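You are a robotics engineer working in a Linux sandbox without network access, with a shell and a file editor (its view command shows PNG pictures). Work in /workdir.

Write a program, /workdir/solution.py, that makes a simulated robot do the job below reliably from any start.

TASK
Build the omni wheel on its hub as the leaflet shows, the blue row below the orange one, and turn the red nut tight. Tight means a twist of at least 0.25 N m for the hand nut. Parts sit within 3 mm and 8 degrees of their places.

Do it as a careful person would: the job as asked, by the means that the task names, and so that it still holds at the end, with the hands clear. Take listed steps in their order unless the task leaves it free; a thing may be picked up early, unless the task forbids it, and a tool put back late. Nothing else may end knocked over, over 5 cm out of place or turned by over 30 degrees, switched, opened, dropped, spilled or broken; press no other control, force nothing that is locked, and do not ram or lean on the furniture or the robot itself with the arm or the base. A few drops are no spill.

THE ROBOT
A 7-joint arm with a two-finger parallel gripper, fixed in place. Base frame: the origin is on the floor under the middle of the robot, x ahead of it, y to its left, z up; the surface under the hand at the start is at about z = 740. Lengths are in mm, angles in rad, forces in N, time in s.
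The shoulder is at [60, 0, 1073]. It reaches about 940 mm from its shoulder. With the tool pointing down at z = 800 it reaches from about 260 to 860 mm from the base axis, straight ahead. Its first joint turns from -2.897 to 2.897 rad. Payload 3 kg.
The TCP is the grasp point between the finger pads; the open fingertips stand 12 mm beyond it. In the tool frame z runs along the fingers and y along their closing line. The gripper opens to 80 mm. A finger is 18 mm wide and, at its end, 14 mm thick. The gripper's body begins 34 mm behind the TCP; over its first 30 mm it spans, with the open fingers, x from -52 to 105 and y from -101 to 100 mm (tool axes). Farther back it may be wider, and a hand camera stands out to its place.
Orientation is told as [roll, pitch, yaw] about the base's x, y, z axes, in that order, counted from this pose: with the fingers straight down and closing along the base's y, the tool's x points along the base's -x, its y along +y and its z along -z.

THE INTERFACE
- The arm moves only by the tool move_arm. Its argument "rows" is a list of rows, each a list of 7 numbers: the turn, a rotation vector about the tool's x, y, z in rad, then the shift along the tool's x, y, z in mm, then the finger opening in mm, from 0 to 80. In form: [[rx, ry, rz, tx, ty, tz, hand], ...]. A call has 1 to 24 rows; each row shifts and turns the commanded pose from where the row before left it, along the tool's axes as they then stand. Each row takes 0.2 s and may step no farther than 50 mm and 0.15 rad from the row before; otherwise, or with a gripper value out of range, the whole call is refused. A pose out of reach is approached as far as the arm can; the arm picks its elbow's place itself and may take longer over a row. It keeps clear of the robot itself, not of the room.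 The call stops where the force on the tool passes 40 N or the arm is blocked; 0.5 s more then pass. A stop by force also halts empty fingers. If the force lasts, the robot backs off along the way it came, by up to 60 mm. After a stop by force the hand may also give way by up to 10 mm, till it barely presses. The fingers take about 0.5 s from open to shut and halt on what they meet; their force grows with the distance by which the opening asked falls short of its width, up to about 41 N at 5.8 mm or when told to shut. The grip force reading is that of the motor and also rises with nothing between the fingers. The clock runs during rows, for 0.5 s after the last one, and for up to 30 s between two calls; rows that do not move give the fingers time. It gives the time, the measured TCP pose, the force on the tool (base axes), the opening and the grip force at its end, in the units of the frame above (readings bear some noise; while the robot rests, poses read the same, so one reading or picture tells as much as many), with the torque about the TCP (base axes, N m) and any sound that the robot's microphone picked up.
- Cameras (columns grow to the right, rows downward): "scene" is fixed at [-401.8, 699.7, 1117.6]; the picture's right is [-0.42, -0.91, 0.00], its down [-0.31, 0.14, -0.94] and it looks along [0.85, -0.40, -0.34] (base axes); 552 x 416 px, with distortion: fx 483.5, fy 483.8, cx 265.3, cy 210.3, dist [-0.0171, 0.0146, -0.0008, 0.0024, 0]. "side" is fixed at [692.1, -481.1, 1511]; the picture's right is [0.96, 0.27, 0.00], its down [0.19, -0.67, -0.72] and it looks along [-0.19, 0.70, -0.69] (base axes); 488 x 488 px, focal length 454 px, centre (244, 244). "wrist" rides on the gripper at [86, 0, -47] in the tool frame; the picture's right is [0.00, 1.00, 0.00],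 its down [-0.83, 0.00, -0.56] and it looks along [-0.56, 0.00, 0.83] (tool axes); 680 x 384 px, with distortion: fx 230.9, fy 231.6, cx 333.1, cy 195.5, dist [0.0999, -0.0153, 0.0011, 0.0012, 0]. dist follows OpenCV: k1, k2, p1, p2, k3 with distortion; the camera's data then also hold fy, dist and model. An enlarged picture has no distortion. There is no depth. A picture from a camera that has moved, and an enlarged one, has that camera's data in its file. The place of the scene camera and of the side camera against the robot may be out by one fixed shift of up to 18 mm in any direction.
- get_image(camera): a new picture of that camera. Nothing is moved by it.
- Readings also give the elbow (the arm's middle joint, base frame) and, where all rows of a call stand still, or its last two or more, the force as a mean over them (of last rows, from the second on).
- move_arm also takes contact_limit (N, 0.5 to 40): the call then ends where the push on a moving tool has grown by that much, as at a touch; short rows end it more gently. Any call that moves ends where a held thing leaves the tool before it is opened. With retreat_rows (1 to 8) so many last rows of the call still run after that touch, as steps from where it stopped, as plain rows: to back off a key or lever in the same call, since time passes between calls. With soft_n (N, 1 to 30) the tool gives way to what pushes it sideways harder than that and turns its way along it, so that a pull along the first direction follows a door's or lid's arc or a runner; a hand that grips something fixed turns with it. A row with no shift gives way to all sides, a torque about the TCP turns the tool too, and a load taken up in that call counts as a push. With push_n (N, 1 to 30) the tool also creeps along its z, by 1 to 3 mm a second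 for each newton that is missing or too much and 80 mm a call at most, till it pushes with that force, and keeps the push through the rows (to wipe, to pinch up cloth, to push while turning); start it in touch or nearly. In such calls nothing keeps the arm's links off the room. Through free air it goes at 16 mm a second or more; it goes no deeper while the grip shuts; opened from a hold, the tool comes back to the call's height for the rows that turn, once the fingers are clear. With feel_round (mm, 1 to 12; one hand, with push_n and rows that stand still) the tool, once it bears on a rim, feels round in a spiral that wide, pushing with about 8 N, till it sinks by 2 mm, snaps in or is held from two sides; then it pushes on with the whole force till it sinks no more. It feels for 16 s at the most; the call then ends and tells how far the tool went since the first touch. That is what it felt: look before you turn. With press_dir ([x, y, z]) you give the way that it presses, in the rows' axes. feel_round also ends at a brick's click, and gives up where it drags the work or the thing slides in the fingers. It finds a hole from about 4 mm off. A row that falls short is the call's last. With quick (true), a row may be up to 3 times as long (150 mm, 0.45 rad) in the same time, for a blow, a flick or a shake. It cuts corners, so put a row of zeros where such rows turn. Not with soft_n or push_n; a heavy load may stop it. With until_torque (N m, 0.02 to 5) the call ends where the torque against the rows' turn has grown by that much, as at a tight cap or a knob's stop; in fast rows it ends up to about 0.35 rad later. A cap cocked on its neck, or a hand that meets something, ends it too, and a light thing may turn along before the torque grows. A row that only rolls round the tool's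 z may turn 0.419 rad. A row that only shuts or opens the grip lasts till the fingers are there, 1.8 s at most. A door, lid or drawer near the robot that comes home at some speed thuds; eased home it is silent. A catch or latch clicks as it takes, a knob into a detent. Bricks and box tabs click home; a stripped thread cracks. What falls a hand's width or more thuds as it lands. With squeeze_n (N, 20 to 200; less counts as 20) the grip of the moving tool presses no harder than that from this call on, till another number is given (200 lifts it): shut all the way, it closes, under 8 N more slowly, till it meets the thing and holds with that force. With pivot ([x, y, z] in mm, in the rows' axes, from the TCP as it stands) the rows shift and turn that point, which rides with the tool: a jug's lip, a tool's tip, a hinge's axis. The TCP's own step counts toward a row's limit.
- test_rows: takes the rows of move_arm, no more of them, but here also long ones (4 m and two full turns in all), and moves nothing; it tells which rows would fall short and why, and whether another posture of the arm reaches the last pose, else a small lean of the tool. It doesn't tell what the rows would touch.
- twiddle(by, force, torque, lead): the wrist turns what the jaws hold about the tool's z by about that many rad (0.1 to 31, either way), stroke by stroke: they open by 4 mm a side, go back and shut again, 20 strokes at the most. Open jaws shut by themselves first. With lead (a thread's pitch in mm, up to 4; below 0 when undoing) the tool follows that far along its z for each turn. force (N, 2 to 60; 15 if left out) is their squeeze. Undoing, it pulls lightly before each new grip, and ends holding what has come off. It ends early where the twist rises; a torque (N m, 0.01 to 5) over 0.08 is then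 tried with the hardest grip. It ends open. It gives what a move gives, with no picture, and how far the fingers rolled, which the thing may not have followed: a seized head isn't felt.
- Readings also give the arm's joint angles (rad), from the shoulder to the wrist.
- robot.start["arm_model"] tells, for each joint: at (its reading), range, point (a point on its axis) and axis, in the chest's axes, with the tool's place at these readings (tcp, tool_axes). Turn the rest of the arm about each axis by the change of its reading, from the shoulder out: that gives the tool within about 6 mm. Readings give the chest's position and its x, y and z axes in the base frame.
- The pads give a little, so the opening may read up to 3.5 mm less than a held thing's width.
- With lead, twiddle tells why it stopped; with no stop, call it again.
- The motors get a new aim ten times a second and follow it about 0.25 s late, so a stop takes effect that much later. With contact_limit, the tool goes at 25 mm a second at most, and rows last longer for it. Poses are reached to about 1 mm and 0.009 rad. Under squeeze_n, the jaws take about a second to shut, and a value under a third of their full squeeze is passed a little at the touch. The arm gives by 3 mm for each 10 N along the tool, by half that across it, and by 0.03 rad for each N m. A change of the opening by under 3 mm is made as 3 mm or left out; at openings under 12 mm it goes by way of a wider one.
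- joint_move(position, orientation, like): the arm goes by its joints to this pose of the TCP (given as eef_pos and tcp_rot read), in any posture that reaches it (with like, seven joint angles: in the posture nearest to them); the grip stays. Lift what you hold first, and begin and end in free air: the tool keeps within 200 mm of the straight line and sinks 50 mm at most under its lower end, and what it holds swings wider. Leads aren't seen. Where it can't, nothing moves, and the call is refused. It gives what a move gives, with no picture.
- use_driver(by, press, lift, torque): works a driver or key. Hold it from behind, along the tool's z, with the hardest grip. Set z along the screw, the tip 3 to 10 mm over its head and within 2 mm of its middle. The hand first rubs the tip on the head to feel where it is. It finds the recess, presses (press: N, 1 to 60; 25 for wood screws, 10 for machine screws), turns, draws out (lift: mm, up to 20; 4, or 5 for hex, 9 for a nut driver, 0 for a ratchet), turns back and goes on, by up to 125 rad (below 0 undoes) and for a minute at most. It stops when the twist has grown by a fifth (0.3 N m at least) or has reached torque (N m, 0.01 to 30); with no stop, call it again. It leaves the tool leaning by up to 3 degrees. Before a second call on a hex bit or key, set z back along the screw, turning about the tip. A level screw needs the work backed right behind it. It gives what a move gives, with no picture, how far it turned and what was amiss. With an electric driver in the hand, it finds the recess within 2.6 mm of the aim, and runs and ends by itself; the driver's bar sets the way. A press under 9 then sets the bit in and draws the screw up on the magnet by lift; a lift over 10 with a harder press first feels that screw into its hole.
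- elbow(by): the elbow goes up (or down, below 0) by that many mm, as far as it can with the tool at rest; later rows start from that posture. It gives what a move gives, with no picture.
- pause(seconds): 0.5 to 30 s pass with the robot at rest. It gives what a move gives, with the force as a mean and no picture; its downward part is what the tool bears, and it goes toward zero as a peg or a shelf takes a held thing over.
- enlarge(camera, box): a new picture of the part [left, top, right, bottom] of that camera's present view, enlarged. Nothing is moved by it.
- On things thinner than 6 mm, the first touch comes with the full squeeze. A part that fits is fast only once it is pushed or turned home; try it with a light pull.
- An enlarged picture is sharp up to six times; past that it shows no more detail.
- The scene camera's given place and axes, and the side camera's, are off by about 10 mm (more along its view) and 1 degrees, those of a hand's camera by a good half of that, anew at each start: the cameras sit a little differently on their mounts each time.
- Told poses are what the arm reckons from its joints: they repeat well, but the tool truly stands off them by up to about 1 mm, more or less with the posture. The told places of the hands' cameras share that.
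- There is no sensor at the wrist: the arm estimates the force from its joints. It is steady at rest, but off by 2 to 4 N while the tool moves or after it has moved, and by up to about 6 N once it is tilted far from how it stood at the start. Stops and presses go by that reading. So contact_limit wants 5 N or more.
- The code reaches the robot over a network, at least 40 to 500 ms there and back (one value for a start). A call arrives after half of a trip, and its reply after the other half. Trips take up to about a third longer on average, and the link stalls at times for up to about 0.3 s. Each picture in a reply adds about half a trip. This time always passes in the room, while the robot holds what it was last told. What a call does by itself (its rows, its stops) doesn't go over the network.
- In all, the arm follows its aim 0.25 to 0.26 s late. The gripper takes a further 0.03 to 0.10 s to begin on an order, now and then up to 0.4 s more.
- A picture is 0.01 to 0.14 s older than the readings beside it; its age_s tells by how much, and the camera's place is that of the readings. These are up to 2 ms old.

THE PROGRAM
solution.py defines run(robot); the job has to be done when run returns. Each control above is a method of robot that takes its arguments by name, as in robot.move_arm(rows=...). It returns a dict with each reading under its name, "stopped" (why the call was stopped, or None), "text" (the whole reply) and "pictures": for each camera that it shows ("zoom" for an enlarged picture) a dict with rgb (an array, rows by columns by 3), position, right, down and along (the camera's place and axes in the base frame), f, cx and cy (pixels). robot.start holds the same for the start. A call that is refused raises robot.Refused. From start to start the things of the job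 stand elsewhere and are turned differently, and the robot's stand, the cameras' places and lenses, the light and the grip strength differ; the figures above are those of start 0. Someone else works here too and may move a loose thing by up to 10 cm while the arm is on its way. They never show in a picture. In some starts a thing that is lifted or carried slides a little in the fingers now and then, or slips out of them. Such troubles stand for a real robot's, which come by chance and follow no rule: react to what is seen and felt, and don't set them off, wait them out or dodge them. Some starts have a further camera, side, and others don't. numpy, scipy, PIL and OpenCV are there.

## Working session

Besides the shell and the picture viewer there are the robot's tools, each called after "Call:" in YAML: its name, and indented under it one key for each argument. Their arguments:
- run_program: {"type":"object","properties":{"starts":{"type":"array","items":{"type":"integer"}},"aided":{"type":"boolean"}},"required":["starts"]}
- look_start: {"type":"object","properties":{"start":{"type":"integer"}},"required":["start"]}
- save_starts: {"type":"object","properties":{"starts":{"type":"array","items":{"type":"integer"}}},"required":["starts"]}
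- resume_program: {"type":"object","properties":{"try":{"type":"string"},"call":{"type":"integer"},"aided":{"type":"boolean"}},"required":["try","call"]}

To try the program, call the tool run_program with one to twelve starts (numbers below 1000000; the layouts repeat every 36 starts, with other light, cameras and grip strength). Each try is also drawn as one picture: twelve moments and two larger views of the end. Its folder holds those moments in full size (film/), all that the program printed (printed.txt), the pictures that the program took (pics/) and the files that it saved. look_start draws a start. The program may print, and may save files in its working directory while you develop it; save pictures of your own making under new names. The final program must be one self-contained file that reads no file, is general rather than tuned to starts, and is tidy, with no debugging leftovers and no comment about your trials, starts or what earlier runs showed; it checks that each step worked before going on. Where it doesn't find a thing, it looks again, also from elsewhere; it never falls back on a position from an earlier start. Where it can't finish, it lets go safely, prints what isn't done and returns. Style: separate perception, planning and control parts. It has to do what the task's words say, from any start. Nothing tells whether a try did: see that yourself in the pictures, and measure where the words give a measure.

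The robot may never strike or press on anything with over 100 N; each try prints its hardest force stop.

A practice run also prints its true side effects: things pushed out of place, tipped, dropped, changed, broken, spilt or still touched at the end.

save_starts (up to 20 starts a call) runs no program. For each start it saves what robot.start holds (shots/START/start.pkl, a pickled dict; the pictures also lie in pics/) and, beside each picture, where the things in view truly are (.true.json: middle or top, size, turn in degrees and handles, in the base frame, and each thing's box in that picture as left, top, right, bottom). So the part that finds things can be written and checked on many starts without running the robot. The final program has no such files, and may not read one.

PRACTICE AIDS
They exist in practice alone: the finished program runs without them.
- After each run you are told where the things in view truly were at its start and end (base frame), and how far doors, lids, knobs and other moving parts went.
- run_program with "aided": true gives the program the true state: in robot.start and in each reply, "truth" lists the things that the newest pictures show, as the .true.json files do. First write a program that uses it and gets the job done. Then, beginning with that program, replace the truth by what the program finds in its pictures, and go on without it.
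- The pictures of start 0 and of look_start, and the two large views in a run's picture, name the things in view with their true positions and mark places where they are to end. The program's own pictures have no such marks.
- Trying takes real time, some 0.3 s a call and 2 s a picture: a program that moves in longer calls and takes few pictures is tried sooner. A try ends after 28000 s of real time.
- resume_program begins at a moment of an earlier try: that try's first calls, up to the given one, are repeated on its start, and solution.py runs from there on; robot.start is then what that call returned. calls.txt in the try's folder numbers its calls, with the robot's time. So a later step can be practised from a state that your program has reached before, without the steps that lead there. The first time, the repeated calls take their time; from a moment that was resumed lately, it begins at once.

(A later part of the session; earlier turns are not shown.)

```bash
cd /workdir && wc -l dev/src/* && cat dev/src/1_model.py
```

```text
   340 dev/src/1_model.py
   672 dev/src/2_perception.py
   435 dev/src/3_planning.py
   138 dev/src/4_control.py
   655 dev/src/5_job.py
  2240 total
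"""Builds the omni wheel on its hub in the leaflet's order and turns the nut tight.

Blue carrier, six rollers, blue cover, orange carrier, six rollers, orange cover, red nut.
The file has five parts: the models of the things, perception, planning, control, and the job.
Lengths are in mm, angles in rad, and poses in the base frame unless said otherwise.
"""
import contextlib
import copy
import functools
import heapq
import itertools
from dataclasses import dataclass, field, replace

import cv2
import numpy as np
from scipy.optimize import least_squares
from scipy.spatial import ConvexHull
from scipy.spatial.transform import Rotation

# ======================================================================================
# Models: geometry, and the shapes of the things
# ======================================================================================

UP = np.array([0.0, 0.0, 1.0])
FINGERS_DOWN = np.diag([-1.0, 1.0, -1.0])
SECTOR = np.pi / 3
DEG = np.pi / 180

TABLE_GUESS = 740.0
PLATE_RADIUS = 74.4
CORE_WIDTH = 58.2                  # across the flats between a plate's spokes
NECK_RADIUS, NECK_WIDTH = 40.5, 13.5
SLOT_RADIUS, SLOT_SINK = 65.0, 2.7  # a seated roller's axis: from the hub, below the carrier's top
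ROLLER_RADIUS = 10.9
FLANGE_HEIGHT = 34.0               # over the table
HEX_LENGTH, SHAFT_LENGTH = 40.5, 63.3  # over the flange
ROW_GAP = 1.0                      # between the blue cover and the orange carrier
TIGHT = 0.25                       # the nut's least twist, in N m
LEAFLET_WIDTH, LEAFLET_HEIGHT = 420.0, 270.0

SHOULDER = np.array([60.0, 0.0, 1073.0])
UPPER_ARM, FOREARM, WRIST_BACK, WRIST_OFFSET = 326.6, 392.8, 207.0, 88.0


def rot(axis, angle):
    """The matrix of a turn about "x", "y" or "z"."""
    i, j = {"x": (1, 2), "y": (2, 0), "z": (0, 1)}[axis]
    matrix = np.eye(3)
    matrix[i, i] = matrix[j, j] = np.cos(angle)
    matrix[j, i], matrix[i, j] = np.sin(angle), -np.sin(angle)
    return matrix


def from_rotvec(vector):
    return Rotation.from_rotvec(vector).as_matrix()


def to_rotvec(matrix):
    return Rotation.from_matrix(matrix).as_rotvec()


def unit(vectors):
    return vectors / np.maximum(np.linalg.norm(vectors, axis=-1, keepdims=True), 1e-9)


def wrap(angle, period=2 * np.pi):
    return (angle + period / 2) % period - period / 2


def both_ways(*values):
    return sorted({sign * value for value in values for sign in (1, -1)}, key=abs)


def flat_distance(a, b):
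    return float(np.hypot(a[0] - b[0], a[1] - b[1]))


class Pose:
    """A place p and axes R (as columns)."""

    def __init__(self, p=(0, 0, 0), R=None):
        self.p = np.array(p, float)
        self.R = np.eye(3) if R is None else np.array(R, float)

    @classmethod
    def level(cls, x, y, z, yaw):
        return cls((x, y, z), rot("z", yaw))

    def __matmul__(self, other):
        return Pose(self.apply(other.p), self.R @ other.R)

    def apply(self, points):
        return np.asarray(points) @ self.R.T + self.p

    def inv(self):
        return Pose(-self.R.T @ self.p, self.R.T)

    def raised(self, height):
        return Pose(self.p + height * UP, self.R)

    def along(self, x=0.0, y=0.0, z=0.0):
        return self @ Pose((x, y, z))

    def turned(self, axis, angle):
        return Pose(self.p, self.R @ rot(axis, angle))

    @property
    def yaw(self):
        return float(np.arctan2(self.R[1, 0], self.R[0, 0]))

    @property
    def tilt(self):
        return float(np.arccos(min(1.0, abs(self.R[2, 2]))))


def regular(count, radius, phase=0.0):
    angles = phase + np.arange(count) * 2 * np.pi / count
    return np.c_[np.cos(angles), np.sin(angles)] * np.reshape(radius, (-1, 1))


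def hexagon(across_flats, phase=0.0):
    """A hexagon with a flat that faces the angle phase."""
    return regular(6, across_flats / np.sqrt(3), phase + SECTOR / 2)


def rectangle(half_x, half_y, y=0.0):
    return np.array([[1, -1], [1, 1], [-1, 1], [-1, -1]]) * [half_x, half_y] + [0.0, y]


def at_height(outline, z):
    return np.c_[outline, np.full(len(outline), z)]


def extrude(outline, bottom, top):
    return np.vstack([at_height(outline, bottom), at_height(outline, top)])


def turn_outline(outline, angle):
    return outline @ rot("z", angle)[:2, :2].T


def spoke_from_half(half):
    """Completes a spoke's outline by mirroring it about the spoke's axis, 30 degrees from x."""
    mirrored = turn_outline(np.array(half) * [1, -1], SECTOR)
    return np.vstack([half, mirrored[::-1]])


def finger_boxes(opening):
    """The fingers' tips and roots as pairs of opposite corners, in the tool's frame."""
    boxes = []
    for side in (1, -1):
        for inner, outer, half, back, front in ((0, 14, 9, -10, 12), (2, 26, 10.5, -34, -10)):
            ys = sorted(side * (opening / 2 + y) for y in (inner, outer))
            boxes.append((np.array([-half, ys[0], back]), np.array([half, ys[1], front])))
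    return boxes


class Solid:
    """A convex body, as the planes that bound it."""

    def __init__(self, corners, planes=None):
        self.corners = corners
        if planes is None:
            planes = np.unique(ConvexHull(corners).equations.round(4), axis=0)
        self.planes = planes
        self.low, self.high = corners.min(0), corners.max(0)

    def placed(self, pose):
        normals = self.planes[:, :3] @ pose.R.T
        return Solid(pose.apply(self.corners), np.c_[normals, self.planes[:, 3] - normals @ pose.p])

    def distance(self, points):
        """The least distance of the points from the body, below 0 inside; never too large."""
        return float((points @ self.planes[:, :3].T + self.planes[:, 3]).max(1).min())


class Prism:
    """A thing with a flat top and upright sides, its origin in the middle of its underside.

    rings are the top's outlines, holes running clockwise; shade names the picture channel
    in which the top is brighter than what lies beside it. rest is the origin's height over what
    the thing lies on, and least_seen the number of outline points that a good fit needs.
    """

    def __init__(self, rings, height, shade, solids, period, wall=None, spacing=4.0):
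        self.rings, self.height, self.shade, self.period = rings, height, shade, period
        self.solids = [Solid(corners) for corners in solids]
        self.wall = wall or height
        self.rest, self.least_seen, self.hole_phase = 0.0, 20, 0.0
        self.radius = max(np.linalg.norm(ring, axis=1).max() for ring in rings)
        points, tangents = [], []
        for ring in rings:
            for a, b in zip(ring, np.roll(ring, -1, 0)):
                count = max(1, int(round(np.linalg.norm(b - a) / spacing)))
                points += [a + (b - a) * (i + 0.5) / count for i in range(count)]
                tangents += [unit(b - a)] * count
        self.points = at_height(np.array(points), height)
        self.tangents = at_height(np.array(tangents), 0.0)
        self.outward = np.cross(self.tangents, UP)
        self.cloud = np.vstack([self.points, self.points * [1, 1, 0]])

    def contour(self, eye):
        """Edge points, tangents, outward normals, and how wide the side below each shows."""
        facing = (unit(eye - self.points) * self.outward).sum(1)
        return self.points, self.tangents, self.outward, self.wall * np.maximum(facing, 0)


class Barrel:
    """A roller, its origin in its middle and its axle along x."""

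    shade, period, rest, height, radius = "dark", np.pi, ROLLER_RADIUS, 0.0, 25.0
    least_seen = 60

    def __init__(self):
        stations = np.linspace(-18, 18, 15)
        radii = ROLLER_RADIUS - 2.1 * (stations / 18) ** 2
        self.skin = self._revolve(stations, radii, 60)
        self.rings = [np.vstack([np.c_[stations, -radii], np.c_[stations, radii][::-1]])]
        body = self._revolve(stations[::7], radii[::7] + [1.3, 0.5, 1.3], 8)
        axle = self._revolve([-25, 25], [2, 2], 4)
        self.solids = [Solid(body), Solid(axle)]
        self.cloud = np.vstack([self._revolve(stations, radii, 12), axle])

    @staticmethod
    def _revolve(stations, radii, count):
        return np.vstack([np.c_[np.full(count, s), regular(count, r)]
                          for s, r in zip(stations, radii)])

    def contour(self, eye, count=90):
        """The outline as it is seen from eye; see Prism.contour."""
        sight = unit(-eye)
        right = unit(np.cross(sight, [0.1, 0.99, 0.1] if abs(sight[1]) < 0.8 else UP))
        rays = self.skin - eye
        flat = np.c_[rays @ right, rays @ np.cross(sight, right)] / (rays @ sight)[:, None]
        order = cv2.convexHull((flat * 1000).astype(np.float32), returnPoints=False).ravel()
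        order = np.r_[order, order[0]]
        run = np.r_[0, np.cumsum(np.linalg.norm(np.diff(flat[order], axis=0), axis=1))]
        marks = (np.arange(count) + 0.5) * run[-1] / count
        piece = np.searchsorted(run, marks) - 1
        a, b = self.skin[order[piece]], self.skin[order[piece + 1]]
        points = a + (b - a) * ((marks - run[piece]) / np.diff(run)[piece])[:, None]
        outward = unit(np.cross(b - a, points - eye))
        outward *= np.sign((outward * points).sum(1, keepdims=True))
        return points, unit(b - a), outward, np.zeros(count)


class HeldBarrel(Barrel):
    """A roller in the fingers, where the bright end of its pin shows against the barrel."""

    def contour(self, eye, count=90):
        ring = np.c_[np.zeros(24), regular(24, 1.0)]
        pin = 2.0 * ring + [24.7 * np.sign(eye[0]), 0, 0], np.cross(ring, [1, 0, 0]), -ring, np.zeros(24)
        return tuple(np.concatenate(pair) for pair in zip(super().contour(eye, count), pin))


def plate(colour, slotted):
    """A carrier or cover. Its x axis runs through a gap; hole_phase is where its hole has a flat."""
    side = [(29.1, 9.1), (47.65, 19.95)]
    slot = [(62.65, 19.95), (62.65, 25.9), (67.45, 25.9), (67.45, 19.95)]
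    rim = [(71.55, 19.95), (69.97, 25.85), (64.5, 37.1)]
    spoke = spoke_from_half(side + slot * slotted + rim)
    height, hole_phase = (13.6 if slotted else 8.6), (0.0 if colour == "blue" else SECTOR / 2)
    pieces = [hexagon(CORE_WIDTH)] + [turn_outline(spoke_from_half(half), k * SECTOR)
                                      for half in (side, side[1:] + rim) for k in range(6)]
    rings = [np.vstack([turn_outline(spoke, k * SECTOR) for k in range(6)]),
             hexagon(24.5, hole_phase)[::-1]]
    shape = Prism(rings, height, colour, [extrude(p, 0, height) for p in pieces], SECTOR)
    shape.hole_phase = hole_phase
    return shape


ROLLER, HELD_ROLLER = Barrel(), HeldBarrel()
CARRIER = {colour: plate(colour, True) for colour in ("blue", "orange")}
COVER = {colour: plate(colour, False) for colour in ("blue", "orange")}
NUT = Prism([regular(72, 21.28 + 0.62 * np.cos(np.arange(72) * SECTOR)), regular(32, 10.6)[::-1]],
            16.0, "red", [extrude(regular(12, 22.0), 0, 16)], np.pi / 6)
HUB = Prism([hexagon(44.5)], 0.0, "bright",
            [extrude(hexagon(24.2), 0, HEX_LENGTH + 5), extrude(regular(10, 10.3), 0, SHAFT_LENGTH),
             extrude(regular(12, 33.0), -FLANGE_HEIGHT, 0)], SECTOR, wall=0.1, spacing=2.0)
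HUB_BASE = Prism([rectangle(44.5, 59.5)], 6.0, "dark", [extrude(rectangle(45, 60), 0, 6.5)], np.pi)
RAIL_PLACES, RACK_FLOOR = (-90, -45, -22.5, 22.5, 45, 90), 4.0
RAILS = [rectangle(96, 2, y) for y in RAIL_PLACES]
RACK = Prism(RAILS, 21.5, "bright", [extrude(rail, 0, 21.5) for rail in RAILS]
             + [extrude(rectangle(96, 96), 0, RACK_FLOOR)], np.pi, wall=17.0, spacing=8.0)


@dataclass(eq=False)
class Thing:
    """Something that was seen: its shape, its pose and how well the two fit the picture."""
    shape: object
    pose: Pose
    quality: float = 0.0
    view: object = None

    def solids(self):
        return [solid.placed(self.pose) for solid in self.shape.solids]

    def cloud(self):
        return self.pose.apply(self.shape.cloud)

    def become(self, other):
        vars(self).update(vars(other))

    def is_under(self, point):
        """Whether the point lies over the box that bounds the thing."""
        return bool((np.abs(self.pose.inv().apply(point)) < self.shape.cloud.max(0))[:2].all())

    @property
    def range(self):
        """From how far it was seen."""
        return float(np.linalg.norm(self.pose.p - self.view.eye)) if self.view else 0.0


def best_of(things):
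    return max(things, key=lambda thing: thing.quality, default=None)


def solids_of(things):
    return [solid for thing in things if thing is not None for solid in thing.solids()]


@dataclass
class Scene:
    """All that is known of the bench."""
    table: float = TABLE_GUESS
    leaflet: Solid = None
    rack: Thing = None
    base: Thing = None
    hub: Thing = None
    loose: list = field(default_factory=list)
    mounted: list = field(default_factory=list)
    landmarks: list = field(default_factory=list)   # points known to lie on the table
    taken: list = field(default_factory=list)       # spots where something unseen was felt

    def floor(self, point):
        """The height of the table, or of the rack or the hub's base on it, under the point."""
        for fixture, height in ((self.rack, RACK_FLOOR), (self.base, HUB_BASE.height)):
            if fixture is not None and fixture.is_under(point):
                return self.table + height
        return self.table
```

```bash
cd /workdir && sed -n 1,420p dev/src/2_perception.py
```

```text
# ======================================================================================
# Perception: from the wrist camera's pictures to the poses of things
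# ======================================================================================

def ramp(values, zero, one):
    return np.clip((values - zero) / (one - zero), 0, 1)


def sample(image, pixels):
    pixels = np.clip(pixels, -1e4, 1e4).astype(np.float32)
    flat = pixels.reshape(pixels.shape[0], -1, 2)
    values = cv2.remap(image, flat[..., 0], flat[..., 1], cv2.INTER_LINEAR,
                       borderMode=cv2.BORDER_REPLICATE)
    return values.reshape(pixels.shape[:-1] + image.shape[2:])


def told_frame(picture):
    axes = np.array([picture["right"], picture["down"], picture["along"]], float).T
    return Pose(picture["position"], Rotation.from_matrix(axes).as_matrix())


def project(lens, points):
    """Pixels of points in the camera's frame; points outside its view land outside the picture."""
    x, y = np.moveaxis(points[..., :2] / np.maximum(points[..., 2:], 1e-3), -1, 0)
    k1, k2, p1, p2 = lens.get("dist", np.zeros(4))[:4]
    r2 = np.minimum(x * x + y * y, 4.0)
    gain = 1 + k1 * r2 + k2 * r2 * r2
    x, y = np.clip(x, -20, 20), np.clip(y, -20, 20)
    u = x * gain + 2 * p1 * x * y + p2 * (r2 + 2 * x * x)
    v = y * gain + p1 * (r2 + 2 * y * y) + 2 * p2 * x * y
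    return np.stack([u * lens["f"] + lens["cx"], v * lens.get("fy", lens["f"]) + lens["cy"]], -1)


class Camera:
    """The wrist camera: its lens, its told mount, the error of that, and the table's colour."""

    def __init__(self, picture, tool):
        self.lens = picture
        self.told_mount = tool.inv() @ told_frame(picture)
        self.error = Pose()
        self.table_colour = np.median(picture["rgb"].reshape(-1, 3), 0)

    @property
    def mount(self):
        return self.told_mount @ self.error

    def box_around(self, tool, points):
        """The part of the picture that shows the points, or None if it shows too little of them."""
        height, width = self.lens["rgb"].shape[:2]
        pixels = project(self.lens, (tool @ self.mount).inv().apply(points))
        low = np.maximum(pixels.min(0), 0)
        high = np.minimum(pixels.max(0), [width, height])
        return None if (high - low).min() < 16 else [int(v) for v in (*low, *high)]


class View:
    """One picture with its geometry, and its colours as multiples of the table's colour."""

    def __init__(self, camera, picture, opening):
        self.camera, self.picture, self.opening = camera, picture, opening
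        self.told = told_frame(picture)
        self.tool = self.told @ camera.told_mount.inv()
        self.refresh()

    def refresh(self):
        """Takes over the camera's present calibration."""
        self.frame = self.told @ self.camera.error
        self.eye = self.frame.p
        self.colour = (self.picture["rgb"] / self.camera.table_colour).astype(np.float32)
        self._channels = {}
        self.clear = np.ones(self.colour.shape[:2], np.float32)
        self.clear[[0, 1, -2, -1]] = self.clear[:, [0, 1, -2, -1]] = 0
        for low, high in finger_boxes(self.opening):
            corners = np.array(list(itertools.product(*zip(low - 1.0, high + 1.0))))
            self.blank(self.clear, self.tool.apply(corners))

    def project(self, points):
        return project(self.picture, self.frame.inv().apply(points))

    def rays(self, pixels):
        lens = self.picture
        matrix = np.array([[lens["f"], 0, lens["cx"]], [0, lens.get("fy", lens["f"]), lens["cy"]],
                           [0, 0, 1]], float)
        flat = cv2.undistortPoints(np.array(pixels, float)[:, None], matrix,
                                   np.array(lens.get("dist", np.zeros(5)), float))
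        return unit(at_height(flat[:, 0], 1.0) @ self.frame.R.T)

    def blank(self, mask, corners):
        """Zeroes the mask where the convex body with these corners shows."""
        steps = np.linspace(0, 1, 7)[:, None, None, None]
        points = (corners[:, None] * steps + corners * (1 - steps)).reshape(-1, 3)
        points = self.frame.inv().apply(points)
        points = points[points[:, 2] > 0.15 * np.linalg.norm(points, axis=1)]
        if len(points) > 2:
            hull = cv2.convexHull(project(self.picture, points).round().astype(np.int32))
            cv2.fillConvexPoly(mask, hull, 0)

    def without(self, solids):
        """The same view with these bodies masked out."""
        view = copy.copy(self)
        view.clear = self.clear.copy()
        for solid in solids:
            self.blank(view.clear, solid.corners)
        return view

    def shows(self, points):
        return sample(self.clear, self.project(points)) > 0.99

    def channel(self, shade, blur):
        if (shade, blur) not in self._channels:
            r, g, b = np.moveaxis(self.colour, -1, 0)
            image = {"blue": lambda: (b - r) / 1.5, "orange": lambda: r - (g + b) / 2,
                     "red": lambda: r - 2 * g, "bright": lambda: (r + g + b) / 4,
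                     "dark": lambda: -np.sqrt((r + g + b) / 1.5)}[shade]()
            self._channels[shade, blur] = cv2.GaussianBlur(image, (0, 0), blur)
        return self._channels[shade, blur]


# ---- Exact poses: a shape's outline is laid on the edges in the pictures ----

def trace(shape, pose, view):
    """The outline's points, pixels, normals in the picture and pixel motion per mm along these."""
    local, tangents, outward, side = shape.contour(pose.inv().apply(view.eye))
    points = pose.apply(local)
    pixels = view.project(points)
    jacobian = np.stack([view.project(points + 0.01 * e) - pixels for e in np.eye(3)], -1) / 0.01
    run = np.einsum("nij,nj->ni", jacobian, tangents @ pose.R.T)
    normals = unit(run[:, ::-1] * [1, -1])
    slope = np.einsum("ni,nij->nj", normals, jacobian)
    sign = np.sign((slope * (outward @ pose.R.T)).sum(1, keepdims=True))
    keep = (sample(view.clear, pixels) > 0.99) & (sign[:, 0] != 0)
    return local[keep], pixels[keep], (normals * sign)[keep], (slope * sign)[keep], side[keep]


def edge_strength(view, shade, pixels, normals, width):
    """By how much the channel falls across the pixels, along the normals."""
    width = 2 ** (round(2 * np.log2(max(width, 1.0))) / 2)
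    image = view.channel(shade, width / 1.5)
    return sample(image, pixels - width * normals) - sample(image, pixels + width * normals)


@dataclass
class Matches:
    """Outline points (shape's frame), each with the plane of sight in which its edge was seen."""
    points: np.ndarray
    normals: np.ndarray
    offsets: np.ndarray
    sought: int
    pixel: float

    def misses(self, pose):
        return (pose.apply(self.points) * self.normals).sum(1) - self.offsets


def match_edges(shape, pose, view, reach):
    """Seeks the edge for each outline point, up to reach mm to either side."""
    local, pixels, normals, slope, side = trace(shape, pose, view)
    scale = np.linalg.norm(slope, axis=1)
    pixel = 1 / np.median(scale) if len(scale) else 1.0
    reach = max(reach, 2.5 * pixel)
    keep = (side < 0.8 * pixel) | (side > 1.2 * reach)    # else the side's foot could be mistaken
    if keep.sum() < 8:
        return Matches(np.zeros((0, 3)), np.zeros((0, 3)), np.zeros(0), 0, pixel)
    local, pixels, normals, slope, scale = (a[keep] for a in (local, pixels, normals, slope, scale))
    steps = np.linspace(-1, 1, 25)
    track = pixels[:, None] + steps[:, None] * reach / pixel * normals[:, None]
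    strength = edge_strength(view, shape.shade, track, normals[:, None], reach / pixel / 4)
    best = 1 + np.argmax((strength * (1 - 0.4 * steps ** 2))[:, 1:-1], 1)
    rows = np.arange(len(best))
    before, peak, after = (strength[rows, best + i] for i in (-1, 0, 1))
    fine = np.clip(0.5 * (before - after) / np.minimum(before - 2 * peak + after, -1e-9), -1, 1)
    shift = (steps[best] + fine / 12) * reach / pixel / scale
    found = (peak > 0.04) & (peak > 1.25 * strength.min(1)) & (np.abs(fine) < 1)
    found &= sample(view.clear, track[rows, best]) > 0.99
    planes = unit(slope)
    offsets = (pose.apply(local) * planes).sum(1) + shift
    return Matches(local[found], planes[found], offsets[found], len(best), pixel)


def fit_pose(shape, guess, views, spread, reaches=(2.5, 1.2, 0.6), start=None):
    """Fits the shape to the views. spread: how far the pose may be from guess, in guess's axes."""
    pose, prior = start or guess, np.kron(np.eye(2), guess.R.T) / np.reshape(spread, (6, 1))
    for reach in reaches:
        matches = [match_edges(shape, pose, view, reach) for view in views]
        for _ in range(5):
            normal = prior.T @ prior
            pull = normal @ np.r_[pose.p - guess.p, to_rotvec(pose.R @ guess.R.T)]
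            for match in matches:
                miss = match.misses(pose)
                weight = 1 / (1 + (miss / max(reach / 2.5, match.pixel)) ** 2) ** 2
                weight *= 40 / max(match.sought, 40) / max(0.08, 0.4 * match.pixel) ** 2
                rows = np.c_[match.normals, np.cross(match.points @ pose.R.T, match.normals)]
                normal = normal + rows.T @ (rows * weight[:, None])
                pull = pull + rows.T @ (miss * weight)
            step = -np.linalg.solve(normal, pull)
            pose = Pose(pose.p + step[:3], from_rotvec(step[3:]) @ pose.R)
    leeway = min(0.45, 0.6 * reaches[-1] + 0.1)
    quality = min((np.abs(match.misses(pose)) < max(leeway, 0.8 * match.pixel)).sum()
                  / max(match.sought, shape.least_seen) for match in matches)
    return Thing(shape, pose, float(quality), views[-1])


def search_pose(shape, guess, view, spans, step):
    """The shape where it has the best contrast, on a grid of shifts and turns in guess's axes."""
    local, _, normals, slope, _ = trace(shape, guess, view)
    if len(local) < 8:
        return Thing(shape, guess)
    thin = max(1, len(local) // (30 if shape is ROLLER else 70))
    share = min(1.0, len(local) / shape.least_seen)
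    local, normals = local[::thin], normals[::thin]
    sizes = np.r_[[step] * 3, [step / shape.radius] * 3]
    counts = np.ceil(np.array(spans) / sizes).astype(int)
    grid = np.mgrid[tuple(slice(-n, n + 1) for n in counts)].reshape(6, -1).T * sizes
    turns = from_rotvec(grid[:, 3:])
    pixels = view.project(guess.apply(local @ turns.transpose(0, 2, 1) + grid[:, None, :3]))
    width = 0.8 * step * np.median(np.linalg.norm(slope, axis=1))
    strength = np.clip(edge_strength(view, shape.shade, pixels, normals, width), -0.1, 0.45)
    contrast = (strength * sample(view.clear, pixels)).mean(1) * share
    best = np.argmax(contrast)
    return Thing(shape, guess @ Pose(grid[best, :3], turns[best]), float(contrast[best]), view)


def on_table(shift=10.0, lift=0.5, turn=0.3):
    """The spread of a thing that lies flat."""
    return shift, shift, lift, 0.002, 0.002, turn


ANY_ROLLER_POSE = 10.0, 10.0, 5.0, 0.01, 0.15, 0.3


def upright(roller_pose, up=UP):
    """The same roller, rolled about its axle until its z axis is nearest to up."""
    axle = roller_pose.R[:, 0]
    side = unit(np.cross(up, axle))
    return Pose(roller_pose.p, np.c_[axle, side, np.cross(axle, side)])


def has_slots(thing):
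    """Whether a plate is darker where a carrier has its slots than on the top beside them."""
    def brightness(spot):
        points = thing.pose.apply(at_height(np.vstack(
            [turn_outline(np.array([spot, (spot[0], -spot[1])]), k * SECTOR) for k in range(6)]),
            thing.shape.height))
        values = sample(thing.view.channel("bright", 0.7), thing.view.project(points))
        return np.where(thing.view.shows(points), values, np.nan)

    ratios = brightness((SLOT_RADIUS, 23.5)) / brightness((63.0, 30.0))
    ratios = ratios[np.isfinite(ratios)]
    return len(ratios) > 0 and np.median(np.abs(np.log(ratios))) > 0.13


def calibrate(camera, sightings, table):
    """Sets the camera's error so that the sightings agree on one plate on the table. Gives that."""
    sets = []
    for thing in sightings:
        match = match_edges(thing.shape, thing.pose, thing.view, 0.6)
        good = np.abs(match.misses(thing.pose)) < max(0.45, match.pixel)
        sets.append((thing.view.told, match.points[good], match.normals[good] @ thing.view.frame.R))

    def unpack(x):
        axes = rot("z", x[9]) @ from_rotvec([*x[10:], 0])
        return Pose(x[:3], from_rotvec(x[3:6])), Pose(x[6:9], axes)

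    def misses(x):
        error, pose = unpack(x)
        seen = [(((told @ error).inv() @ pose).apply(points) * normals).sum(1)
                * np.sqrt(10 / len(points)) / 0.3 for told, points, normals in sets]
        priors = [x[:3] / 10, x[3:6] / 0.02, x[10:] / 0.002, (x[8:9] - table) / 0.02]
        return np.concatenate(seen + priors)

    first = sightings[0]
    start = np.r_[np.zeros(6), first.pose.p, first.pose.yaw, 0, 0]
    camera.error, pose = unpack(least_squares(misses, start, x_scale="jac").x)
    for thing in sightings:
        thing.view.refresh()
        thing.become(fit_pose(thing.shape, pose, [thing.view], (3, 3, 3, 0.02, 0.02, 0.05)))
    return Thing(first.shape, pose, view=first.view)


def sight_plate(closeups):
    """Exact sightings of one plate by an uncalibrated camera, from pairs of rough plate and view."""
    colour, spread = closeups[0][0].shape.shade, (15, 15, 15, 0.02, 0.02, 0.2)
    fits = {CARRIER[colour]: [], COVER[colour]: []}
    for (rough, view), shape in itertools.product(closeups, fits):
        turns = np.round((closeups[0][0].pose.yaw - rough.pose.yaw) / SECTOR)
        guess = rough.pose.turned("z", turns * SECTOR)
        start = search_pose(shape, guess, view, (18, 18, 18, 0, 0, 0.08), 3.0).pose
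        fits[shape].append(fit_pose(shape, guess, [view], spread, (4, 2.5, 1.2, 0.6), start))
    slotted = np.mean([has_slots(thing) for thing in fits[CARRIER[colour]]]) > 0.5
    return [thing for thing in fits[(CARRIER if slotted else COVER)[colour]] if thing.quality > 0.5]


def table_colour(views, plates):
    """The median colour of the table round the plates."""
    colours = []
    for view, thing in itertools.product(views, plates):
        ring = thing.pose.apply(at_height(regular(40, PLATE_RADIUS + 30), 0.0))
        colours += list(sample(view.picture["rgb"], view.project(ring))[view.shows(ring)])
    return np.median(colours, 0)


# ---- Rough places: outlines are matched to a map of colours, drawn as from above ----

def evidence(view, what):
    """How much each pixel looks like the material, from 0 to 1."""
    r, g, b = np.moveaxis(cv2.GaussianBlur(view.colour, (0, 0), 0.8) + 0.02, -1, 0)
    cold, warm = (b - r) / (b + r), (r - g) / (r + g)
    if what == "blue":
        return ramp(cold, 0.28, 0.42) * ramp((b - g) / (b + g), 0.16, 0.26)
    if what == "orange":
        return ramp(warm, 0.12, 0.22) * ramp(b / g, 1.05, 0.85)
    if what == "red":
        return ramp(warm, 0.25, 0.38) * ramp(b / g, 0.7, 0.9)
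    if what == "black":
        return ramp(np.maximum(np.maximum(r, g), b), 0.52, 0.26)
    neutral = ramp(cold, 0.36, 0.28) * ramp(warm, -0.16, -0.1)
    if what == "charcoal":
        return ramp((r + g + b) / 3, 0.68, 0.5) * ramp(cold, -0.02, 0.04) * neutral
    return ramp(cold, 0.05, 0.11) * neutral * ramp(g, 0.3, 0.45)    # light grey


def match_outline(view, scene, what, rings, z, period, least, cell=2.0, band=8.0):
    """Level poses, best first, at which the outline is filled with the material and rimmed by none."""
    radius = np.linalg.norm(rings[0], axis=1).max()
    span = np.arange(-1.6, 1.6, cell / (view.eye[2] - z)) * (view.eye[2] - z)
    points = np.dstack([*np.meshgrid(span + view.eye[0], span + view.eye[1]),
                        np.full((len(span),) * 2, z)])
    pixels = view.project(points)
    clear = view.clear.copy()
    if scene.leaflet is not None:
        view.blank(clear, scene.leaflet.corners)
    valid = sample(clear, pixels) * (np.linalg.norm(points - view.eye, axis=2) < 2 * (view.eye[2] - z))
    rows, columns = np.flatnonzero(valid.any(1)), np.flatnonzero(valid.any(0))
    if len(rows) < 5 or len(columns) < 5:
        return []
    crop = np.s_[rows[0]:rows[-1] + 1, columns[0]:columns[-1] + 1]
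    points, valid = points[crop], valid[crop].astype(np.float32)
    image = sample(evidence(view, what), pixels[crop])
    filled, empty = image * valid, (1 - image) * valid + 0.5 * (1 - valid)
    half = int((radius + band) / cell) + 3
    angles = np.linspace(0, period, max(1, int(period * radius / cell / 2.5)), endpoint=False)
    scores = []
    for angle in angles:
        inside = np.zeros((2 * half + 1,) * 2, np.uint8)
        cv2.fillPoly(inside, [np.int32((turn_outline(ring, angle) / cell + half) * 16)
                              for ring in rings], 1, shift=4)
        away = cv2.distanceTransform(1 - inside, cv2.DIST_L2, 3) * cell
        rim = ((away > 1.2 * cell) & (away <= band + cell)).astype(np.float32)
        core = cv2.erode(inside, np.ones((3, 3), np.uint8)).astype(np.float32)
        scores.append(cv2.filter2D(filled, -1, core / core.sum(), borderType=cv2.BORDER_CONSTANT)
                      * cv2.filter2D(empty, -1, rim / rim.sum(), borderType=cv2.BORDER_CONSTANT))
    score, turn = np.max(scores, 0), np.argmax(scores, 0)
    found = []
    while score.max() > least and len(found) < 25:
        spot = np.unravel_index(np.argmax(score), score.shape)
        found.append((float(score[spot]), Pose(points[spot], rot("z", angles[turn[spot]]))))
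        score[np.linalg.norm(points - points[spot], axis=2) < 0.85 * radius] = 0
    return found


def distinct(things, distance):
    """The best of each group of things that lie within distance of each other."""
    kept = []
    for thing in sorted(things, key=lambda thing: -thing.quality):
        if all(flat_distance(thing.pose.p, other.pose.p) > distance for other in kept):
            kept.append(thing)
    return kept


def standing(pose, z):
    return Pose([*pose.p[:2], z], pose.R)


def is_on_bench(thing, scene):
    """Whether the table, or the rack or the hub's base on it, shows round the thing."""
    if any(fixture is not None and flat_distance(thing.pose.p, fixture.pose.p) < fixture.shape.radius
           for fixture in (scene.rack, scene.base)):
        return True
    ring = thing.pose.p + at_height(regular(36, thing.shape.radius + 15), -thing.shape.rest)
    colours = sample(thing.view.colour, thing.view.project(ring)) + 0.02
    table = (np.ptp(np.log(colours), axis=1) < 0.16) & (colours.mean(1) > 0.4)
    return table.mean() > 0.3 and 150 < flat_distance(thing.pose.p, SHOULDER) < 1050


def spot_plates(view, scene, colour):
    """The plates of one colour that lie on the table, roughly, and all taken for covers."""
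    shape = COVER[colour]
    return [Thing(shape, standing(pose, scene.table), score, view)
            for score, pose in match_outline(view, scene, colour, shape.rings, scene.table + 9,
                                             SECTOR, 0.45, cell=3.0, band=14.0)]


def identify_plate(rough):
    """The plate exactly, as a carrier or a cover."""
    view, colour = rough.view, rough.shape.shade
    fits = [locate_flat(Thing(kind[colour], rough.pose), [view], 7.0) for kind in (CARRIER, COVER)]
    return fits[0] if has_slots(fits[0]) else fits[1]


def locate_flat(thing, views, span=0.0):
    """A plate's or nut's exact pose. It is taken to lie flat unless the views show otherwise."""
    shape, guess = thing.shape, thing.pose
    spans = span, span, 0, 0, 0, span / shape.radius
    start = search_pose(shape, guess, views[0], spans, 1.5).pose
    found = fit_pose(shape, guess, views, on_table(lift=0.5 * len(views)), start=start)
    if found.quality < 0.6:
        tilted = fit_pose(shape, guess, views, (10, 10, 8, 0.1, 0.1, 0.3), (5, 3, 2, 1, 0.6), start)
        found = tilted if tilted.quality > found.quality + 0.2 else found
    return found


def spot_nuts(view, scene):
    matches = match_outline(view, scene, "red", NUT.rings[:1], scene.table + 12, 0.1, 0.5)
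    return [locate_flat(Thing(NUT, standing(pose, scene.floor(pose.p))), [view], 6.0)
            for _, pose in matches]


def seek_roller(view, centres, span, tilts=(0.0,)):
```

```bash
cd /workdir && sed -n '421,$p' dev/src/2_perception.py
```

```text
    """The likeliest rough poses of a roller within span of one of the centres, the best first."""
    guesses = [Pose(centre, rot("z", yaw) @ rot("y", tilt))
               for centre in centres for yaw in np.arange(12) * np.pi / 12 for tilt in tilts]
    found = [search_pose(ROLLER, guess, view, (span, span, 0, 0, 0, 0), 2.0) for guess in guesses]
    found.sort(key=lambda thing: -thing.quality)
    return [thing.pose for thing in found[:1 + len(tilts)] if thing.quality > 0.18]


def first_good(fits, enough=0.85):
    """The first fit of this quality, or else the best."""
    tried = []
    for thing in fits:
        tried.append(thing)
        if thing.quality > enough:
            break
    return best_of(tried)


def behind_rails(view, scene, point):
    """The view without those rails of the rack that stand between the eye and the point."""
    if scene.rack is None or flat_distance(point, scene.rack.pose.p) > 160:
        return view
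    near, far = scene.rack.pose.inv().apply([view.eye, point])[:, 1]
    return view.without(rail for rail, y in zip(scene.rack.solids(), RAIL_PLACES)
                        if (near - y) * (far - y) < 0 and abs(far - y) < 45)


def locate_roller(guess, views, scene):
    """A roller's exact pose. It is taken to lie on the floor unless the views show otherwise."""
    views = [behind_rails(view, scene, guess.p) for view in views]
    best = fit_pose(ROLLER, upright(guess), views, ANY_ROLLER_POSE, (4, 2.5, 1.2, 0.6))
    sight = best.pose.p - views[-1].eye
    drop = scene.floor(best.pose.p) + ROLLER.rest - best.pose.p[2]
    if abs(drop) < 12:
        level = Pose.level(*(best.pose.p + sight * drop / sight[2]), best.pose.yaw)
        lying = fit_pose(ROLLER, level, views, (10, 10, 0.1, 0.01, 0.01, 0.3))
        if drop > 0 or lying.quality > best.quality - 0.12:
            best = replace(lying, quality=max(lying.quality, best.quality))
    return replace(best, pose=upright(best.pose))


def spot_rollers(view, scene, farthest):
    found = []
    for _, pose in match_outline(view, scene, "black", ROLLER.rings, scene.table + 12, np.pi, 0.3,
                                 cell=3.0, band=6.0):
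        rough = Thing(ROLLER, standing(pose, scene.floor(pose.p) + ROLLER.rest), view=view)
        if rough.range < farthest + 20 and is_on_bench(rough, scene):
            guesses = seek_roller(behind_rails(view, scene, pose.p), [rough.pose.p], 14.0)
            best = first_good(locate_roller(guess, [view], scene) for guess in guesses)
            in_rack = scene.rack and scene.rack.is_under(pose.p)
            if best and best.quality > (0.6 if in_rack else 0.74):
                found.append(best)
    return distinct(found, 15)


def spot_strays(views, scene, level):
    """Rollers that lie on the wheel, whose top is at this level, or hang from it."""
    seated = [thing for thing in scene.mounted if thing.shape is ROLLER]
    views = [view.without(scene.hub.solids()[:2]) for view in views]
    bare, found = views[0].without(solids_of(seated)), []
    for _, pose in match_outline(bare, scene, "black", ROLLER.rings, level, np.pi, 0.25, band=6.0):
        if flat_distance(pose.p, scene.hub.pose.p) < PLATE_RADIUS + 25:
            sight = (pose.p - bare.eye) / (pose.p - bare.eye)[2]
            guesses = seek_roller(bare, [pose.p + rise * sight for rise in (8, -8)], 12.0,
                                  both_ways(0, 0.45, 0.9))
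            found += [fit_in_depth(guess, views) for guess in guesses]
    return distinct([thing for thing in found if thing.quality > 0.5 and all(
        np.linalg.norm(thing.pose.p - other.pose.p) > 15 for other in seated)], 15)


def fit_in_depth(guess, views):
    """A roller in any pose: fitted to the first view, and moved along its sight to suit the rest."""
    spread = 10, 10, 10, 0.01, 0.3, 0.3
    pose = fit_pose(ROLLER, guess, views[:1], spread, (4, 2.5, 1.2)).pose
    sight = unit(pose.p - views[0].eye)
    rough = best_of(search_pose(ROLLER, Pose(pose.p + depth * sight, pose.R), views[-1], [0] * 6, 3.0)
                    for depth in range(-15, 16, 3))
    found = fit_pose(ROLLER, rough.pose, views, spread, (4, 2.5, 1.2, 0.6))
    return replace(found, pose=upright(found.pose))


def locate(thing, views, scene):
    if thing.shape is ROLLER:
        return locate_roller(thing.pose, views, scene)
    return locate_flat(thing, views)


def facing(view, scene, point):
    """The view without those parts of the wheel that may hide, or be taken for, a thing at point."""
    if scene.hub is None:
        return view
    above = [thing for thing in scene.mounted if thing.shape is ROLLER
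             or thing.pose.p[2] > point[2]]
    hub = scene.hub.solids()
    return view.without(solids_of(above) + (hub if point[2] < scene.hub.pose.p[2] else hub[:2]))


def update_scene(scene, view, farthest=400.0):
    """Enters the loose things that the view shows, and strikes out those that are gone."""
    low = facing(view, scene, scene.table * UP)
    seen = spot_rollers(low, scene, farthest) + spot_nuts(low, scene)
    seen += [identify_plate(rough) for colour in COVER for rough in spot_plates(low, scene, colour)
             if rough.range < farthest]
    seen = [thing for thing in seen if thing.range < farthest and thing.quality > 0.55
            and is_on_bench(thing, scene)]
    for known in list(scene.loose):
        twins = [thing for thing in seen if thing.shape.shade == known.shape.shade
                 and flat_distance(thing.pose.p, known.pose.p) < max(16, 0.6 * known.shape.radius)]
        seen = [thing for thing in seen if thing not in twins]
        distance = np.linalg.norm(known.pose.p - view.eye)
        if twins and (distance < 300 or distance < known.range):
            known.become(twins[0])
        elif not twins and distance < 330:
            open_view = low if known.pose.p[2] < scene.table + 30 else facing(view, scene, known.pose.p)
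            if open_view.shows(known.cloud()).mean() > 0.6:
                again = locate(known, [open_view], scene)
                if again.quality < 0.5 or np.linalg.norm(again.pose.p - known.pose.p) > 12:
                    scene.loose.remove(known)
                else:
                    known.become(again)
    scene.loose += seen


def is_seated(seat, view, from_above=False):
    """Whether the view shows a roller that lies in the seat. From above, its tilt doesn't show."""
    spread = (10, 10, 0.02, 0.01, 0.001, 0.3) if from_above else ANY_ROLLER_POSE
    found = fit_pose(ROLLER, seat, [view], spread)
    off = seat.inv() @ found.pose
    return (found.quality > 0.4 and (np.abs(off.p) < [2.6, 1.4, 1.9]).all()
            and (np.abs(off.R[1:, 0]) < [3.0 * DEG, 4.2 * DEG]).all())


def is_pushed_down(carrier, point, view):
    """Whether the view shows the carrier tipped toward the point, as by a pin that missed its slot."""
    found = fit_pose(carrier.shape, carrier.pose, [view], (1, 1, 5, 0.1, 0.1, 0.04), (4, 2.5, 1.2, 0.6))
    return found.quality < 0.4 or (found.pose @ carrier.pose.inv()).apply(point)[2] < point[2] - 1.6


def locate_on_hub(shape, place, views, scene):
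    """A plate or nut on the hub: in its place, caught higher up, or the one that lies below."""
    views = [view.without(scene.hub.solids()[:2]) for view in views]
    spans = 0, 0, 30, 0, 0, shape.period / 2
    rough = search_pose(shape, place.raised(20), views[-1], spans, 1.5).pose
    starts = [place, search_pose(shape, rough, views[0], (0, 0, 8, 0, 0, 0), 1.0).pose]
    return best_of(fit_pose(shape, start, views, (2, 2, 10, 0.03, 0.03, 0.1)) for start in starts)


def is_home(part, place):
    return part.pose.p[2] < place.p[2] + 1.6 and part.pose.tilt < 1.0 * DEG


def locate_held(held, view):
    """Where the thing in the fingers is now, in the tool's frame.

    It may have slid along the pads, and turned about the line along which they close.
    """
    shape, spread, reaches = held.shape, (4, 4, 4, 0.03, 0.03, 0.03), (2.5, 1.5, 0.8, 0.5)
    if shape is ROLLER:
        shape, spread, reaches = HELD_ROLLER, (4, 0.5, 4, 0.01, 0.1, 0.01), (1.5, 0.8, 0.4, 0.15)
    best = fit_pose(shape, view.tool @ held.pose, [view], spread, reaches)
    for turn in both_ways(0, 4, 8, 12, 16, 20, 25, 30, 36):
        if best.quality > 0.92:
            break
        guess = view.tool @ Pose(held.pose.p, rot("y", turn * DEG) @ held.pose.R)
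        across = np.abs(held.pose.R[1]) > 0.9
        start = search_pose(shape, guess, view, [*np.where(across, 0, 9), 0, 0, 0], 1.0).pose
        found = fit_pose(shape, start, [view], spread, reaches)
        best = found if found.quality > best.quality + 0.05 else best
    return Thing(held.shape, view.tool.inv() @ best.pose, best.quality, view)


# ---- The fixtures: the hub in its base, the rack and the leaflet ----

def spot_base(views, scene):
    rings = HUB_BASE.rings + [regular(12, 26.0)]
    found = [Thing(HUB_BASE, standing(pose, scene.table), score, view) for view in views
             for score, pose in match_outline(view, scene, "charcoal", rings, scene.table + 6, np.pi,
                                              0.55, cell=3.0, band=15.0)]
    return best_of(found)


def locate_hub(base, view):
    """The hub, by the hexagon of its flange."""
    guess = base.pose.raised(FLANGE_HEIGHT)
    start = search_pose(HUB, guess, view, (5, 5, 0, 0, 0, SECTOR / 2), 1.0).pose
    view = view.without(Thing(HUB, start).solids()[:2])
    return fit_pose(HUB, guess, [view], on_table(lift=0.05, turn=1.0), (1.5, 0.8, 0.6), start)


def spot_rack(views, scene):
    found = [(score, view, standing(pose, scene.table)) for view in views
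             for score, pose in match_outline(view, scene, "grey", [rectangle(97, 97)], scene.table + 8,
                                              np.pi / 2, 0.45, cell=4.0, band=25.0)]
    if not found:
        return None
    _, view, pose = max(found, key=lambda entry: entry[0])
    return best_of(locate_rack(pose.turned("z", turn), [view], 10.0) for turn in (0, np.pi / 2))


def locate_rack(guess, views, span):
    start = search_pose(RACK, guess, views[0], (0, span, 0, 0, 0, span / 100), 1.5).pose
    return fit_pose(RACK, guess, views, on_table(4.0, 0.5, 0.1), (1.5, 1.0), start)


def print_points(views, table, leeway):
    """Points above the table, found as marks that look the same in two of the views."""
    sift, features, points = cv2.SIFT_create(contrastThreshold=0.02), [], []
    for view in views:
        grey = cv2.resize(cv2.cvtColor(view.picture["rgb"], cv2.COLOR_RGB2GRAY), None, fx=2, fy=2,
                          interpolation=cv2.INTER_CUBIC)
        marks, codes = sift.detectAndCompute(grey, cv2.resize(np.uint8(view.clear), None, fx=2, fy=2))
        if len(marks) > 1:
            features.append((view.eye, view.rays([np.array(m.pt) / 2 - 0.25 for m in marks]), codes))
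    for (eye_a, rays_a, codes_a), (eye_b, rays_b, codes_b) in itertools.combinations(features, 2):
        for best, second in cv2.BFMatcher().knnMatch(codes_a, codes_b, k=2):
            a, b = rays_a[best.queryIdx], rays_b[best.trainIdx]
            if best.distance < 0.8 * second.distance and a @ b < 0.985:
                s, t = np.linalg.lstsq(np.c_[a, -b], eye_b - eye_a, rcond=None)[0]
                if min(s, t) > 150 and np.linalg.norm(eye_a + s * a - eye_b - t * b) < leeway:
                    points.append((eye_a + s * a + eye_b + t * b) / 2)
    return np.array([p for p in points if table + 25 < p[2] < table + 300]).reshape(-1, 3)


def find_leaflet(views, table, leeway):
    """The leaning leaflet with the room behind it; leeway is how far the views may disagree."""
    points = print_points(views, table, leeway)
    if len(points) < 12:
        return None
    triples = points[np.random.default_rng(0).integers(len(points), size=(1500, 3))]
    normals = unit(np.cross(triples[:, 1] - triples[:, 0], triples[:, 2] - triples[:, 0]))
    near = np.abs(normals @ points.T - (normals * triples[:, 0]).sum(1)[:, None]) < leeway
    near &= np.abs(np.abs(normals[:, 2:]) - 0.5) < 0.25
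    board = points[near[np.argmax(near.sum(1))]]
    if len(board) < 12:
        return None
    middle = board.mean(0)
    normal = np.linalg.svd(board - middle, full_matrices=False)[2][2]
    across = unit(np.cross(UP, normal))
    slope = np.cross(normal, across)
    slope /= slope[2]
    foot = middle - slope * (middle[2] - table)
    marks = np.arange(-LEAFLET_WIDTH, LEAFLET_WIDTH, 4.0)
    band = foot + marks[:, None, None] * across + np.arange(15, 120, 10)[:, None] * slope
    white = np.zeros(len(marks))
    for view in views:
        r, _, b = np.moveaxis(sample(view.colour, view.project(band)) + 0.02, -1, 0)
        white += ((2 * ramp((b - r) / (b + r), 0.04, 0.1) - 1) * view.shows(band)).mean(1)
    count = int(LEAFLET_WIDTH / 4)
    left = marks[np.argmax(np.convolve(white, np.ones(count), "valid"))]
    profile = [foot, foot + slope * LEAFLET_HEIGHT, foot + slope * LEAFLET_HEIGHT * [1.1, 1.1, 0]]
    return Solid(np.array([corner + end * across for corner in profile
                           for end in (left - 2 * leeway, left + LEAFLET_WIDTH + 2 * leeway)]))
```

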